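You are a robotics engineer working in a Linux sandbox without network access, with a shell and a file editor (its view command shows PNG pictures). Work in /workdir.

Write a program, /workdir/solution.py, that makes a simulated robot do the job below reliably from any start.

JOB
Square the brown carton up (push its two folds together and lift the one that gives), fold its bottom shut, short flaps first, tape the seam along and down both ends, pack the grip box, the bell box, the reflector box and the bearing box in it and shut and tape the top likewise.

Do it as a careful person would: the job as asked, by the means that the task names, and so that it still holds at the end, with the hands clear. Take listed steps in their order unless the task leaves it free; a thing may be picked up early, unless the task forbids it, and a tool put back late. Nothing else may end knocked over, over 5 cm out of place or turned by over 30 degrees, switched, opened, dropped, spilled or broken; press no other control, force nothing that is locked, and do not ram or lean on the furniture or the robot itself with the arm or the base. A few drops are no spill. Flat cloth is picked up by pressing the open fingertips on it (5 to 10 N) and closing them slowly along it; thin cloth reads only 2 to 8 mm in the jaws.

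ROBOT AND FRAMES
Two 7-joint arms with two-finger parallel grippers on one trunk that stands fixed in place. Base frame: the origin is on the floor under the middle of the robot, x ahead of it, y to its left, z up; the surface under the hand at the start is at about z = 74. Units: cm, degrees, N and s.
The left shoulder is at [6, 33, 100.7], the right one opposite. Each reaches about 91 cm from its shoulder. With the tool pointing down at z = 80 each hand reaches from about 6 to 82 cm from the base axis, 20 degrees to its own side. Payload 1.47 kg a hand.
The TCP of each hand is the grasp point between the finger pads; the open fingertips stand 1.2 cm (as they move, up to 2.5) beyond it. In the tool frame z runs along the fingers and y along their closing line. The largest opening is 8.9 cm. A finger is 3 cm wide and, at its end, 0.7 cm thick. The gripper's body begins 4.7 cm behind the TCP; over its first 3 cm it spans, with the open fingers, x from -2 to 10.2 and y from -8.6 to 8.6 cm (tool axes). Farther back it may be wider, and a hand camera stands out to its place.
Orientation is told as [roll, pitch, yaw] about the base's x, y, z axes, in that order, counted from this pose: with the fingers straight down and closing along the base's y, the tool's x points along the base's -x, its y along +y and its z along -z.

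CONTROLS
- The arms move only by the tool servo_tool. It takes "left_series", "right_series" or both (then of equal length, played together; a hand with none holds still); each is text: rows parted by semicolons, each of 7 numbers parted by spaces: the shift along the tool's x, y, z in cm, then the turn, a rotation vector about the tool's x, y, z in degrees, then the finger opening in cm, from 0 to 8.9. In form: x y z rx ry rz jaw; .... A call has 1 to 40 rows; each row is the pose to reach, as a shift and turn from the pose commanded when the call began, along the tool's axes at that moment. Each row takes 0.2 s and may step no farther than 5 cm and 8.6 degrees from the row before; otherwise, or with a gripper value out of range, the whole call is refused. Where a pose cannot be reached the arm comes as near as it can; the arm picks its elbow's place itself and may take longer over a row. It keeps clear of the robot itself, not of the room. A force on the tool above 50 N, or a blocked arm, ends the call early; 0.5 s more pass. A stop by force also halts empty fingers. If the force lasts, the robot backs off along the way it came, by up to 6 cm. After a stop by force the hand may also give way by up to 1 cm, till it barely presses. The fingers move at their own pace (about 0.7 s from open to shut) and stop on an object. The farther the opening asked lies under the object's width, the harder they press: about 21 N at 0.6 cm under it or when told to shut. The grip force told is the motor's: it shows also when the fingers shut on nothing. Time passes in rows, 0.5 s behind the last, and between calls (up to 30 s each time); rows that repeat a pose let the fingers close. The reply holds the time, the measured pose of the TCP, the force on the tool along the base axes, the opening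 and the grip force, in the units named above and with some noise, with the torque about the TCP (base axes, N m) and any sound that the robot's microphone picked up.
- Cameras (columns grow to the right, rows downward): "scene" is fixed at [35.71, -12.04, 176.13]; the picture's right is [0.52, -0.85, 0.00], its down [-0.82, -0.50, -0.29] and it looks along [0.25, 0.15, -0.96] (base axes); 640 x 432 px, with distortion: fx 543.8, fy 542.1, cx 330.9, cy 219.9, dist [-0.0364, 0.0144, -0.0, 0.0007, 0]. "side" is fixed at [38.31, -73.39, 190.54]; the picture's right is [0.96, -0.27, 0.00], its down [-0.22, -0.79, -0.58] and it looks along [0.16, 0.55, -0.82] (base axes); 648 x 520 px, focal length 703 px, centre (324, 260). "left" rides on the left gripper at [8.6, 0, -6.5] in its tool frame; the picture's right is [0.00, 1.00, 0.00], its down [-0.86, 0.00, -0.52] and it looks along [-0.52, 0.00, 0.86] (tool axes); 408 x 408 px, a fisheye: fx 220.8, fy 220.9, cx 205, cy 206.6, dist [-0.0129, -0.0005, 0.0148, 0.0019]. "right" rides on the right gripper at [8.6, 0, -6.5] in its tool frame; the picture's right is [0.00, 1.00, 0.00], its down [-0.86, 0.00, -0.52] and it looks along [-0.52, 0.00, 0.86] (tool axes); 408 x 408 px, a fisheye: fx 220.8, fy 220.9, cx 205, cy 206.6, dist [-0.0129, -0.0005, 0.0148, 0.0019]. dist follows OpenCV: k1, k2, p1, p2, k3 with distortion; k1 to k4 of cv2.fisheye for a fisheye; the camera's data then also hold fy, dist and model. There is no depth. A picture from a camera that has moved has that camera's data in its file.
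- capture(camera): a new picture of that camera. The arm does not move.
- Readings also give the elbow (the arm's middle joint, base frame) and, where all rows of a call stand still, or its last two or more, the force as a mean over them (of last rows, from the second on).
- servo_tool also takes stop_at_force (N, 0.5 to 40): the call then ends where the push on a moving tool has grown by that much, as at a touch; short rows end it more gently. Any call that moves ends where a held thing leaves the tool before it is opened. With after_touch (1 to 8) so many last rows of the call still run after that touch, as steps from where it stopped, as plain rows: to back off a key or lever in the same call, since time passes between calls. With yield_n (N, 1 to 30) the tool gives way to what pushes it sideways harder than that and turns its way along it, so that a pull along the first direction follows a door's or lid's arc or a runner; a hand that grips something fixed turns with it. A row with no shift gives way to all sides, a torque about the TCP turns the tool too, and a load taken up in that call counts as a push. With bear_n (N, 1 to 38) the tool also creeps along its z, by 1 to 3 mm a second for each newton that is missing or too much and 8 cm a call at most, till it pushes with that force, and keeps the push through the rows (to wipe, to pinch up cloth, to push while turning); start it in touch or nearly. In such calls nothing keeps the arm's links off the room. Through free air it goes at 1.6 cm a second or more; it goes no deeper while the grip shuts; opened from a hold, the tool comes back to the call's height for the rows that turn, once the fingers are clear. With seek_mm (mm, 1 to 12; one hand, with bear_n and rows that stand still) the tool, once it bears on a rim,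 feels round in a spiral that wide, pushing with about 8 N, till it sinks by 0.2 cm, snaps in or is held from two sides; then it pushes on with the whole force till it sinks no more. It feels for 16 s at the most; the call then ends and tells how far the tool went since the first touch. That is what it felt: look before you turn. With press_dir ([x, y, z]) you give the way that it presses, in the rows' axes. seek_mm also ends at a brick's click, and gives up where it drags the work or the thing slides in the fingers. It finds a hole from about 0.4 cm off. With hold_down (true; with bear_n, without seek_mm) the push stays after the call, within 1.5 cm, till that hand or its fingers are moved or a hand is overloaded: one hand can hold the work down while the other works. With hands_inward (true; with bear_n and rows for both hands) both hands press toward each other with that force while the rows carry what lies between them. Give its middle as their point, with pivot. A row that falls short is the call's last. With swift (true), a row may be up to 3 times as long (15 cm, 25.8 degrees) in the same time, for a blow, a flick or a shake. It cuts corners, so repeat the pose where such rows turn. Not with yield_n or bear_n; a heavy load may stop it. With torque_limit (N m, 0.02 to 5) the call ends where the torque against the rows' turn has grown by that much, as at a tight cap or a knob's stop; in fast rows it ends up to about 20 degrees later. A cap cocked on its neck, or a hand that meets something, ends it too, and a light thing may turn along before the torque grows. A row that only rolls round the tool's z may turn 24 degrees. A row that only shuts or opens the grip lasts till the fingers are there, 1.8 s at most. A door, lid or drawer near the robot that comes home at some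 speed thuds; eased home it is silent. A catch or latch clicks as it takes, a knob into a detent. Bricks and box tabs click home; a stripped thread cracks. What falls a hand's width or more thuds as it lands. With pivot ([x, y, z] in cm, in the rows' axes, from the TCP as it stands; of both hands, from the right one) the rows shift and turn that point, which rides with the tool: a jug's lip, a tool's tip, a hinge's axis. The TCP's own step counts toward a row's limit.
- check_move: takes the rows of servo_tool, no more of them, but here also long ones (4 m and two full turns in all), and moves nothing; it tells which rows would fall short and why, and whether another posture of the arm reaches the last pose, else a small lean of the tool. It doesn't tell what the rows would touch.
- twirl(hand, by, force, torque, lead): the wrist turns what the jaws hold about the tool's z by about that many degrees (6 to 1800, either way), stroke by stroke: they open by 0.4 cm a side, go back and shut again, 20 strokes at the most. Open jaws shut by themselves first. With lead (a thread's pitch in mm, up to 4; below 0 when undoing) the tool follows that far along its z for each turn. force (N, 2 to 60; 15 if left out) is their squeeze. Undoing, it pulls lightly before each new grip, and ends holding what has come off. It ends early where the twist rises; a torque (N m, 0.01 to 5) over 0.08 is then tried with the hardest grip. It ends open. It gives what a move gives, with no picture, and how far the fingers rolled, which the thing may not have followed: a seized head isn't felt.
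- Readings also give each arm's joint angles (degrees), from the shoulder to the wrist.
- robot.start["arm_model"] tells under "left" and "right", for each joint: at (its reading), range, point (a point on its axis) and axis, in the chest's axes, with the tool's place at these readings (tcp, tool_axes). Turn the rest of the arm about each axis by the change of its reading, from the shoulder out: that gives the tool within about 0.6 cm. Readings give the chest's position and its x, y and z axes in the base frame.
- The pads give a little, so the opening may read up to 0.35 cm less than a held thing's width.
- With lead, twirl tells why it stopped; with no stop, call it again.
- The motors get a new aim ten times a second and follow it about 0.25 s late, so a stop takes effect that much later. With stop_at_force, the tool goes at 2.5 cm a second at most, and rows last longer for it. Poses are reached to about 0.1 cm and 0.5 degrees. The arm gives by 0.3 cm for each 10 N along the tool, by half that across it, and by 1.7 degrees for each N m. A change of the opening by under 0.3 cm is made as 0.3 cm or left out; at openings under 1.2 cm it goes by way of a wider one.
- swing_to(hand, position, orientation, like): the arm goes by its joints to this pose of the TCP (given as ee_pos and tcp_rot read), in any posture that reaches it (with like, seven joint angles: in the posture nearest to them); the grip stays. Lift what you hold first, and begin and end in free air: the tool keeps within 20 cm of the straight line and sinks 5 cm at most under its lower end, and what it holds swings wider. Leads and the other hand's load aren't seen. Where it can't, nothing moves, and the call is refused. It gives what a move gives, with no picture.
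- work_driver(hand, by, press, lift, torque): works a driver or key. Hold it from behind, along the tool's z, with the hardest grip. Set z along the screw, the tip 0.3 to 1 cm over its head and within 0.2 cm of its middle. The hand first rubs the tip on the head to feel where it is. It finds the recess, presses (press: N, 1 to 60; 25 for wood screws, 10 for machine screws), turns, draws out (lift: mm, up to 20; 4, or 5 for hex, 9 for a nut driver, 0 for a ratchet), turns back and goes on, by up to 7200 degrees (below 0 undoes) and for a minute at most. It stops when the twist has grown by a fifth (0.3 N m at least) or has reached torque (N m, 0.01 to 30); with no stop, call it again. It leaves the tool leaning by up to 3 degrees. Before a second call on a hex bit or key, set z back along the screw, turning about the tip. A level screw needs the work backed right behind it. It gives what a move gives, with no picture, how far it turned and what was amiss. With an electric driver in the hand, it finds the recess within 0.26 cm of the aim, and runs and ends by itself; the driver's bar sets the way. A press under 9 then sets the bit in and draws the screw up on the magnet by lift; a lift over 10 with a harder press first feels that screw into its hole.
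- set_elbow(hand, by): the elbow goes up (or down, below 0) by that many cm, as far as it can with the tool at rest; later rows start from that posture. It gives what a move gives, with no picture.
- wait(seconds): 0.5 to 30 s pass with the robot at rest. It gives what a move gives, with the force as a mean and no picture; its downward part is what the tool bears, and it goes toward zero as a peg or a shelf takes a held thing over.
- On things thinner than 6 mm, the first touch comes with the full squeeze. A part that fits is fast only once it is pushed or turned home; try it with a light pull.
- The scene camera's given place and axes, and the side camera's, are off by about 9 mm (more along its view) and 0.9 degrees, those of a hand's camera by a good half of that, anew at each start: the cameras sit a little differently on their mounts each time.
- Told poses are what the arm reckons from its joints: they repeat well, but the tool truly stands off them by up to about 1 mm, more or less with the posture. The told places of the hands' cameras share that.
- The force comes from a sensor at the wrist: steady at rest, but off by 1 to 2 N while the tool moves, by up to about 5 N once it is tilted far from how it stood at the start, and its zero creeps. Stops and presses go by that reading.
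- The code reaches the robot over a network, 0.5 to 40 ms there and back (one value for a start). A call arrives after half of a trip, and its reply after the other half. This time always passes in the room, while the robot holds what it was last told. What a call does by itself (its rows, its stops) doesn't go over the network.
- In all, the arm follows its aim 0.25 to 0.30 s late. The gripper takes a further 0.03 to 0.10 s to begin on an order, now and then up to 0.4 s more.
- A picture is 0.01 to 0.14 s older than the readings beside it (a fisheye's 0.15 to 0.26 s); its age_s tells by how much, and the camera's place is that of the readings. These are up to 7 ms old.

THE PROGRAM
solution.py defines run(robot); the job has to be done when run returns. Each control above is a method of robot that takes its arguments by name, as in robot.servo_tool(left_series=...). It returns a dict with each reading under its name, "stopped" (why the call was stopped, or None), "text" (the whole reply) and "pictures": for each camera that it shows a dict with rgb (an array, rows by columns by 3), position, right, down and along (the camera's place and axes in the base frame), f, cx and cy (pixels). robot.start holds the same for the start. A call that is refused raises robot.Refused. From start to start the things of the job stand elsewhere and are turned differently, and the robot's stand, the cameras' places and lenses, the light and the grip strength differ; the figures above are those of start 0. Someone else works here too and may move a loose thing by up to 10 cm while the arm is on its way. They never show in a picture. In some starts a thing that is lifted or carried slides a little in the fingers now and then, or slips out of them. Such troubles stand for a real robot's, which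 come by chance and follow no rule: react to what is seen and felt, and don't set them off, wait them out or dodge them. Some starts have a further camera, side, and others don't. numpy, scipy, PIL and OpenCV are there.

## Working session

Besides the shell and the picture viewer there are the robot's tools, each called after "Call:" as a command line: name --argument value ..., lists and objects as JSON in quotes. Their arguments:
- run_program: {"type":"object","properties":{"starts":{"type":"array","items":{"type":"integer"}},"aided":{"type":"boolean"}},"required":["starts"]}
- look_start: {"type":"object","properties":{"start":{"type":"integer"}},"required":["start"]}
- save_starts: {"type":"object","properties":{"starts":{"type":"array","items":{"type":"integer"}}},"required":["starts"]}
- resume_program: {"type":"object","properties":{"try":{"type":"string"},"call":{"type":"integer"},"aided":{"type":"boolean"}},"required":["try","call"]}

Start 0 reads:
clock: 0.0
left_ee_pos: [40.91, 21.61, 107.37]
left_tcp_rot: [0.0, 0.0, 0.0]
left_wrist_force: [0.0, 0.0, 0.0]
left_wrist_torque: [0.0, 0.0, 0.0]
left_gripper_width: 8.88
left_grip_force: 0.0
left_joint angles: [37.1, -22.6, -15.3, 120.7, -5.9, 81.2, -156.3]
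left_elbow: [1.59, 38.1, 129.69]
right_ee_pos: [43.27, -16.46, 103.37]
right_tcp_rot: [0.0, 0.0, 0.0]
right_wrist_force: [0.0, 0.0, 0.0]
right_wrist_torque: [0.0, 0.0, 0.0]
right_gripper_width: 8.88
right_grip_force: 0.1
right_joint angles: [82.7, -23.1, -49.8, 119.7, -18.0, 76.4, -140.4]
right_elbow: [8.91, -41.79, 129.01]
chest position: [-0.0, 0.0, 100.69]
chest axes: [[1.0, 0.0004, 0.0], [-0.0004, 1.0, 0.0], [0.0, 0.0, 1.0]]
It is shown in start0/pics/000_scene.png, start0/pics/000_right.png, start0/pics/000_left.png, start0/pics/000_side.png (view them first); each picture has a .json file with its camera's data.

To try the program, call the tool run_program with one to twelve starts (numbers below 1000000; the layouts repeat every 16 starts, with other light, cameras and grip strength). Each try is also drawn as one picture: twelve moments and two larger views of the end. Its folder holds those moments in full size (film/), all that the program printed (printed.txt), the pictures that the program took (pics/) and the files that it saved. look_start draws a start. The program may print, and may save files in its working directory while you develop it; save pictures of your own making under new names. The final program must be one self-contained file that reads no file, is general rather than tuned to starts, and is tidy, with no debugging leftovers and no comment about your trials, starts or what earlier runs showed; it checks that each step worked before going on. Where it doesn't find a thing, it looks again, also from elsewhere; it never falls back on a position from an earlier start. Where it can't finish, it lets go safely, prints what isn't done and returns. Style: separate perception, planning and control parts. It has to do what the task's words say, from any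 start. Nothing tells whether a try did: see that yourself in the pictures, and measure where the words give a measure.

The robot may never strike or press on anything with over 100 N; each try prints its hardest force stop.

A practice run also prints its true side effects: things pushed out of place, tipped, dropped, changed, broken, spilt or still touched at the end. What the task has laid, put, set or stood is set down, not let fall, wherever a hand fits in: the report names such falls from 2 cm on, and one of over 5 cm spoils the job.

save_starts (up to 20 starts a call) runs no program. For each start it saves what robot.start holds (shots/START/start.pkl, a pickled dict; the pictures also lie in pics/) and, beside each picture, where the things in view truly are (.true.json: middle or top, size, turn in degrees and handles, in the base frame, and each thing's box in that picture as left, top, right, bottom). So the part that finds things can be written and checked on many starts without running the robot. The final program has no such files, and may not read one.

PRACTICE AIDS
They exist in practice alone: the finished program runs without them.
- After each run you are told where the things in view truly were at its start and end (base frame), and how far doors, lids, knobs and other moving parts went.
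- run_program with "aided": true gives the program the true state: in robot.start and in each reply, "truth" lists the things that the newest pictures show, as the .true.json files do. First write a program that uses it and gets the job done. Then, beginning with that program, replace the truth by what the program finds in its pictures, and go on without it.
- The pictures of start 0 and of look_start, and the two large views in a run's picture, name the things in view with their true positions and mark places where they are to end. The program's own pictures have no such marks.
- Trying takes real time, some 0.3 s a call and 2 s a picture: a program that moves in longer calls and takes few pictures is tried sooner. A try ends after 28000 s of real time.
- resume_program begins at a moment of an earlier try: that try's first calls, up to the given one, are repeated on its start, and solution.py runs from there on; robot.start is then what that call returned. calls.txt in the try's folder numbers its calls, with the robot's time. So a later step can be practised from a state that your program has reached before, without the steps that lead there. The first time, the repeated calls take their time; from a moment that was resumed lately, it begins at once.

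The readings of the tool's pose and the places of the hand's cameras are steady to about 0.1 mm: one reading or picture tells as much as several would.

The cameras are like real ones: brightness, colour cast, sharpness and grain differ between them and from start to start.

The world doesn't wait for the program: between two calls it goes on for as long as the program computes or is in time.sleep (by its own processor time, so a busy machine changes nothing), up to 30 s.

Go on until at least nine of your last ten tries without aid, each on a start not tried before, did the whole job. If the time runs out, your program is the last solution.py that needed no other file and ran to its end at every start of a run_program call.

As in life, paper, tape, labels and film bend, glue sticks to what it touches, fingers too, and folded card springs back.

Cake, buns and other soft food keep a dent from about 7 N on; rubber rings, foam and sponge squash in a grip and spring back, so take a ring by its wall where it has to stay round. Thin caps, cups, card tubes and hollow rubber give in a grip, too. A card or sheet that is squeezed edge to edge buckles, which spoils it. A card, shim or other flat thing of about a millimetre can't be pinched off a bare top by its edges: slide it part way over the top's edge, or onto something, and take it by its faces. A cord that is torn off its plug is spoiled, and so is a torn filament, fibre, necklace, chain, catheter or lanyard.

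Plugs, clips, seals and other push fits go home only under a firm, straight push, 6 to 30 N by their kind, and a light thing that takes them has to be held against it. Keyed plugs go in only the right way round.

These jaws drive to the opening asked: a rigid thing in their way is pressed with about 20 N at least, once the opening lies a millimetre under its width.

```bash
cd /workdir; ls -laR . | head -60; nproc; free -g; python3 -c "import numpy, scipy, cv2; print(numpy.__version__, scipy.__version__, cv2.__version__)"; pip list 2>/dev/null
```

```text
.:
total 16
drwxr-xr-x  4 agent agent 4096 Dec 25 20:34 .
drwxr-xr-x 22 root  root  4096 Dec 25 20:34 ..
drwxr-xr-x  2 agent agent 4096 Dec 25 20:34 pics
drwxr-xr-x  3 agent agent 4096 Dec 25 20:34 start0

./pics:
total 8
drwxr-xr-x 2 agent agent 4096 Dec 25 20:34 .
drwxr-xr-x 4 agent agent 4096 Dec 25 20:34 ..

./start0:
total 12
drwxr-xr-x 3 agent agent 4096 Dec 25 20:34 .
drwxr-xr-x 4 agent agent 4096 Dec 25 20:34 ..
drwxr-xr-x 2 agent agent 4096 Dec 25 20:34 pics

./start0/pics:
total 1404
drwxr-xr-x 2 agent agent   4096 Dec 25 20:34 .
drwxr-xr-x 3 agent agent   4096 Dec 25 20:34 ..
-rw-r--r-- 1 agent agent    271 Jan  1  1970 000_left.json
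-rw-r--r-- 1 agent agent 241536 Jan  1  1970 000_left.png
-rw-r--r-- 1 agent agent    271 Jan  1  1970 000_right.json
-rw-r--r-- 1 agent agent 237392 Jan  1  1970 000_right.png
-rw-r--r-- 1 agent agent    271 Jan  1  1970 000_scene.json
-rw-r--r-- 1 agent agent 392126 Jan  1  1970 000_scene.png
-rw-r--r-- 1 agent agent    196 Jan  1  1970 000_side.json
-rw-r--r-- 1 agent agent 540210 Jan  1  1970 000_side.png
2
               total        used        free      shared  buff/cache   available
Mem:               3           0           3           0           0           3
Swap:              0           0           0
2.3.5 1.16.1 4.12.0
```

View /workdir/start0/pics/000_scene.png

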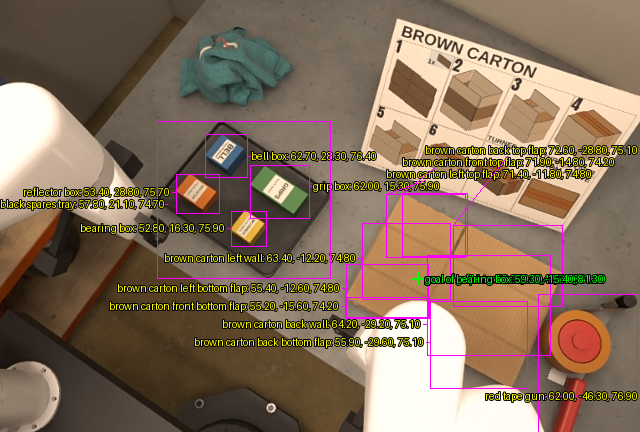

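View /workdir/start0/pics/000_side.png

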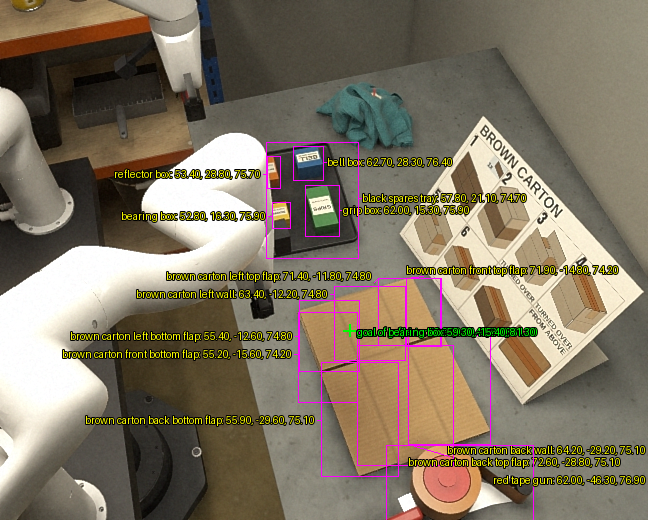

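View /workdir/start0/pics/000_left.png

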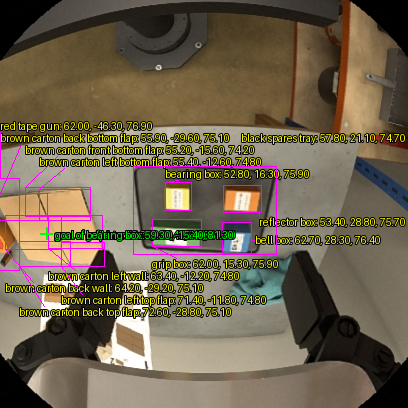

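View /workdir/start0/pics/000_right.png

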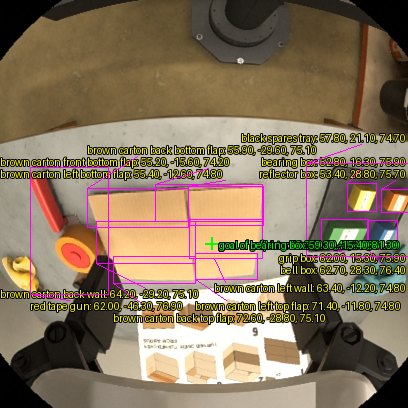

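Call:
save_starts --starts '[0,1,2,3,4,5,6,7,8,9,10,11,12,13,14,15]'

```text
shots/0: start.pkl, pics/000_scene.true.json, pics/000_right.true.json, pics/000_left.true.json, pics/000_side.true.json
shots/1: start.pkl, pics/000_scene.true.json, pics/000_right.true.json, pics/000_left.true.json, pics/000_side.true.json
shots/2: start.pkl, pics/000_scene.true.json, pics/000_right.true.json, pics/000_left.true.json, pics/000_side.true.json
shots/3: start.pkl, pics/000_scene.true.json, pics/000_right.true.json, pics/000_left.true.json, pics/000_side.true.json
shots/4: start.pkl, pics/000_scene.true.json, pics/000_right.true.json, pics/000_left.true.json, pics/000_side.true.json
shots/5: start.pkl, pics/000_scene.true.json, pics/000_right.true.json, pics/000_left.true.json, pics/000_side.true.json
shots/6: start.pkl, pics/000_scene.true.json, pics/000_right.true.json, pics/000_left.true.json, pics/000_side.true.json
shots/7: start.pkl, pics/000_scene.true.json, pics/000_right.true.json, pics/000_left.true.json, pics/000_side.true.json
shots/8: start.pkl, pics/000_scene.true.json, pics/000_right.true.json, pics/000_left.true.json, pics/000_side.true.json
shots/9: start.pkl, pics/000_scene.true.json, pics/000_right.true.json, pics/000_left.true.json, pics/000_side.true.json
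shots/10: start.pkl, pics/000_scene.true.json, pics/000_right.true.json, pics/000_left.true.json, pics/000_side.true.json
shots/11: start.pkl, pics/000_scene.true.json, pics/000_right.true.json, pics/000_left.true.json, pics/000_side.true.json
shots/12: start.pkl, pics/000_scene.true.json, pics/000_right.true.json, pics/000_left.true.json, pics/000_side.true.json
shots/13: start.pkl, pics/000_scene.true.json, pics/000_right.true.json, pics/000_left.true.json, pics/000_side.true.json
shots/14: start.pkl, pics/000_scene.true.json, pics/000_right.true.json, pics/000_left.true.json, pics/000_side.true.json
shots/15: start.pkl, pics/000_scene.true.json, pics/000_right.true.json, pics/000_left.true.json, pics/000_side.true.json
```

```bash
cd /workdir; cat start0/pics/*.json; echo; ls -R shots | head -40
```

```text
{"position": [32.21, 21.62, 113.74], "right": [-0.0013, 1.0, -0.001], "down": [0.8564, 0.0016, 0.5164], "along": [0.5164, -0.0002, -0.8564], "f": 220.8, "cx": 205.0, "cy": 206.6, "fy": 220.9, "dist": [-0.0129, -0.0005, 0.0148, 0.0019], "model": "fisheye", "age_s": 0.212}{"position": [34.59, -16.57, 109.82], "right": [-0.0011, 1.0, -0.0006], "down": [0.8559, 0.0012, 0.5172], "along": [0.5172, 0.0001, -0.8559], "f": 220.8, "cx": 205.0, "cy": 206.6, "fy": 220.9, "dist": [-0.0129, -0.0005, 0.0148, 0.0019], "model": "fisheye", "age_s": 0.19}{"position": [35.71, -12.04, 176.13], "right": [0.5196, -0.8544, 0.0], "down": [-0.8168, -0.4967, -0.2934], "along": [0.2507, 0.1525, -0.956], "f": 543.8, "cx": 330.9, "cy": 219.9, "fy": 542.1, "dist": [-0.0364, 0.0144, -0.0, 0.0007, 0], "model": "radial", "age_s": 0.02}{"position": [38.31, -73.39, 190.54], "right": [0.9628, -0.2703, 0.0], "down": [-0.2211, -0.7876, -0.5752], "along": [0.1555, 0.5537, -0.818], "f": 703.4, "cx": 324.0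, "cy": 260.0, "age_s": 0.024}
shots:
0
1
10
11
12
13
14
15
2
3
4
5
6
7
8
9

shots/0:
pics
start.pkl

shots/0/pics:
000_left.json
000_left.png
000_left.true.json
000_right.json
000_right.png
000_right.true.json
000_scene.json
000_scene.png
000_scene.true.json
000_side.json
000_side.png
000_side.true.json

shots/1:
pics
start.pkl
```

```bash
cd /workdir; python3 -c "
import json
d=json.load(open('shots/0/pics/000_scene.true.json'))
print(type(d))
for t in (d if isinstance(d,list) else d.items()): print(t)
import pickle
s=pickle.load(open('shots/0/start.pkl','rb'))
for k,v in s.items():
    if k!='pictures': print(k,':',v)
print({k:list(v.keys()) for k,v in s['pictures'].items()})
"
python3 -c "
import cv2,numpy as np
for nm in ['scene']:
  for part in range(2):
    ims=[cv2.imread(f'/workdir/shots/{i}/pics/000_{nm}.png') for i in range(8*part,8*part+8)]
    print([i.shape for i in ims])
    ims=[cv2.resize(i,(640,432)) for i in ims]+[np.zeros((432,640,3),np.uint8)]
    cv2.imwrite(f'/tmp/m{part}.png',np.vstack([np.hstack(ims[r*3:r*3+3]) for r in range(3)]))
"
```

```text
<class 'dict'>
('time_s', 0.0)
('things', [{'name': 'grip box', 'centre': [62.0, 15.3, 75.9], 'size': [4.8, 10.4, 3.0], 'yaw': 177.0, 'tilt': 0, 'foot_top_z': [74.4, 77.4], 'box': [250, 165, 309, 218]}, {'name': 'brown carton inside', 'top': [59.3, -15.4, 81.3], 'size': [18.8, 12.8], 'yaw': -87.0}, {'name': 'bell box', 'centre': [62.7, 28.3, 76.4], 'size': [5.4, 5.4, 4.0], 'yaw': 177.0, 'tilt': 0, 'foot_top_z': [74.4, 78.4], 'box': [205, 134, 247, 177]}, {'name': 'reflector box', 'centre': [53.4, 28.8, 75.7], 'size': [4.4, 6.6, 2.6], 'yaw': 177.0, 'tilt': 0, 'foot_top_z': [74.4, 77.0], 'box': [176, 174, 219, 213]}, {'name': 'bearing box', 'centre': [52.8, 16.3, 75.9], 'size': [4.6, 4.6, 3.0], 'yaw': 177.0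, 'tilt': 0, 'foot_top_z': [74.4, 77.4], 'box': [231, 211, 266, 246]}, {'name': 'brown carton left bottom flap', 'centre': [55.4, -12.6, 74.8], 'handles': [[52.8, -15.0, 74.9]], 'moves': 'turns', 'axis': [0.05, -1.0, 0.03], 'pivot': [59.0, -12.4, 74.8], 'now': 0.0, 'shut_open': [90.0, 0.0], 'box': [346, 264, 428, 317]}, {'name': 'brown carton front bottom flap', 'centre': [55.2, -15.6, 74.2], 'handles': [[52.3, -12.5, 74.2]], 'moves': 'turns', 'axis': [-0.05, 1.0, 0.0], 'pivot': [58.7, -15.4, 74.2], 'now': 0.0, 'shut_open': [90.0, 0.0], 'box': [345, 297, 429, 318]}, {'name': 'brown carton back bottom flap', 'centre': [55.9, -29.6, 75.1], 'handles': [[53.3, -33.0, 75.1]], 'moves': 'turns', 'axis': [0.05, -1.0, 0.0], 'pivot': [59.4, -29.4, 75.1], 'now': 0.0, 'shut_open': [90.0, 0.0], 'box': [430, 301, 527, 388]}, {'name': 'brown carton left wall', 'centre': [63.4, -12.2, 74.8], 'moves': 'turns', 'axis': [-1.0, -0.05, 0.0], 'pivot': [63.7, -19.2, 74.9], 'now': 2.0, 'shut_open': [90.0, 0.0], 'box': [362, 223, 450, 299]}, {'name': 'black spares tray', 'centre': [57.8, 21.1, 74.7], 'size': [21.0, 28.0, 1.4], 'yaw': 177.0, 'tilt': 0, 'foot_top_z': [74.0, 75.4], 'box': [157, 121, 330, 278]}, {'name': 'brown carton back wall', 'centre': [64.2, -29.2, 75.1], 'moves': 'turns', 'axis': [-1.0, -0.05, 0.0], 'pivot': [64.7, -39.2, 74.9], 'now': 178.0, 'shut_open': [90.0, 0.0], 'box': [427, 255, 550, 355]}, {'name': 'brown carton left top flap', 'centre': [71.4, -11.8, 74.8], 'handles': [[74.1, -11.7, 74.8]], 'moves': 'turns', 'axis': [-0.05, 1.0, -0.03], 'pivot': [67.8, -12.0, 74.8], 'now': 0.0, 'shut_open': [90.0, 0.0], 'box': [386, 194, 465, 257]}, {'name': 'brown carton front top flap', 'centre': [71.9, -14.8, 74.2], 'handles': [[74.6, -14.6, 74.2]], 'moves': 'turns', 'axis': [0.05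, -1.0, 0.0], 'pivot': [68.4, -15.0, 74.2], 'now': 0.0, 'shut_open': [90.0, 0.0], 'box': [402, 193, 467, 256]}, {'name': 'brown carton back top flap', 'centre': [72.6, -28.8, 75.1], 'handles': [[75.3, -28.6, 75.1]], 'moves': 'turns', 'axis': [-0.05, 1.0, 0.0], 'pivot': [69.1, -28.9, 75.1], 'now': 0.0, 'shut_open': [90.0, 0.0], 'box': [453, 225, 562, 306]}, {'name': 'red tape gun', 'centre': [62.0, -46.3, 76.9], 'size': [30.7, 12.5, 5.8], 'yaw': 7.0, 'tilt': 0, 'foot_top_z': [74.0, 79.8], 'handles': [[53.0, -49.2, 76.9]], 'box': [538, 294, 637, 446]}])
stopped : None
text : clock: 0.0
left_ee_pos: [40.91, 21.61, 107.37]
left_tcp_rot: [0.0, 0.0, 0.0]
left_wrist_force: [0.0, 0.0, 0.0]
left_wrist_torque: [0.0, 0.0, 0.0]
left_gripper_width: 8.88
left_grip_force: 0.0
left_joint angles: [37.1, -22.6, -15.3, 120.7, -5.9, 81.2, -156.3]
left_elbow: [1.59, 38.1, 129.69]
right_ee_pos: [43.27, -16.46, 103.37]
right_tcp_rot: [0.0, 0.0, 0.0]
right_wrist_force: [0.0, 0.0, 0.0]
right_wrist_torque: [0.0, 0.0, 0.0]
right_gripper_width: 8.88
right_grip_force: 0.1
right_joint angles: [82.7, -23.1, -49.8, 119.7, -18.0, 76.4, -140.4]
right_elbow: [8.91, -41.79, 129.01]
chest position: [-0.0, 0.0, 100.69]
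chest axes: [[1.0, 0.0004, 0.0], [-0.0004, 1.0, 0.0], [0.0, 0.0, 1.0]]
clock : 0.0
left_ee_pos : [40.91, 21.61, 107.37]
left_tcp_rot : [0.0, 0.0, 0.0]
left_wrist_force : [0.0, 0.0, 0.0]
left_wrist_torque : [0.0, 0.0, 0.0]
left_gripper_width : 8.88
left_grip_force : 0.0
left_joint angles : [37.1, -22.6, -15.3, 120.7, -5.9, 81.2, -156.3]
left_elbow : [1.59, 38.1, 129.69]
right_ee_pos : [43.27, -16.46, 103.37]
right_tcp_rot : [0.0, 0.0, 0.0]
right_wrist_force : [0.0, 0.0, 0.0]
right_wrist_torque : [0.0, 0.0, 0.0]
right_gripper_width : 8.88
right_grip_force : 0.1
right_joint angles : [82.7, -23.1, -49.8, 119.7, -18.0, 76.4, -140.4]
right_elbow : [8.91, -41.79, 129.01]
chest position : [-0.0, 0.0, 100.69]
chest axes : [[1.0, 0.0004, 0.0], [-0.0004, 1.0, 0.0], [0.0, 0.0, 1.0]]
arm_model : {'left': {'at': [37.05, -22.57, -15.33, 120.74, -5.85, 81.17, -156.25], 'range': [[-175.0, 175.0], [-116.0, 118.0], [-175.0, 175.0], [-3.0, 181.0], [-175.0, 175.0], [-95.0, 178.0], [-175.0, 175.0]], 'point': [[6.0, 33.0, 0.0], [6.0, 33.0, 0.0], [-2.98, 39.78, 27.06], [1.59, 38.07, 29.0], [33.97, 24.68, 31.35], [33.97, 24.68, 31.35], [40.92, 21.62, 21.65]], 'axis': [[0.0, 0.0, -1.0], [0.6025, 0.7981, 0.0], [0.3064, -0.2313, -0.9234], [0.3863, 0.9168, -0.1015], [-0.9044, 0.3981, 0.1537], [0.4028, 0.9153, -0.0007], [0.0005, 0.0005, 1.0]], 'slides': [False, False, False, False, False, False, False], 'tcp': [40.91, 21.61, 6.67], 'tool_axes': [[-1.0, 0.0001, 0.0005], [0.0001, 1.0, -0.0005], [-0.0005, -0.0005, -1.0]]}, 'right': {'at': [82.71, -23.12, -49.83, 119.71, -17.97, 76.35, -140.35], 'range': [[-175.0, 175.0], [-116.0, 118.0], [-175.0, 175.0], [-3.0, 181.0], [-175.0, 175.0], [-95.0, 178.0], [-175.0, 175.0]], 'point': [[6.0, -33.0, 0.0], [6.0, -33.0, 0.0], [4.54, -44.41, 26.95], [8.92, -41.83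, 28.28], [37.41, -21.33, 27.37], [37.41, -21.33, 27.37], [43.26, -16.48, 17.67]], 'axis': [[0.0, 0.0, 1.0], [-0.9919, 0.1268, 0.0], [-0.0498, -0.3895, 0.9197], [-0.5508, 0.7789, 0.3], [0.7484, 0.62, -0.2357], [-0.6379, 0.7701, 0.0001], [0.0001, 0.0002, -1.0]], 'slides': [False, False, False, False, False, False, False], 'tcp': [43.27, -16.48, 2.69], 'tool_axes': [[-1.0, 0.0002, -0.0001], [0.0002, 1.0, 0.0002], [0.0001, 0.0002, -1.0]]}}
{'scene': ['position', 'right', 'down', 'along', 'f', 'cx', 'cy', 'fy', 'dist', 'model', 'age_s', 'rgb'], 'right': ['position', 'right', 'down', 'along', 'f', 'cx', 'cy', 'fy', 'dist', 'model', 'age_s', 'rgb'], 'left': ['position', 'right', 'down', 'along', 'f', 'cx', 'cy', 'fy', 'dist', 'model', 'age_s', 'rgb'], 'side': ['position', 'right', 'down', 'along', 'f', 'cx', 'cy', 'age_s', 'rgb']}
[(432, 640, 3), (432, 640, 3), (432, 640, 3), (432, 640, 3), (432, 640, 3), (432, 640, 3), (432, 640, 3), (432, 640, 3)]
[(432, 640, 3), (432, 640, 3), (432, 640, 3), (432, 640, 3), (432, 640, 3), (432, 640, 3), (432, 640, 3), (432, 640, 3)]
```

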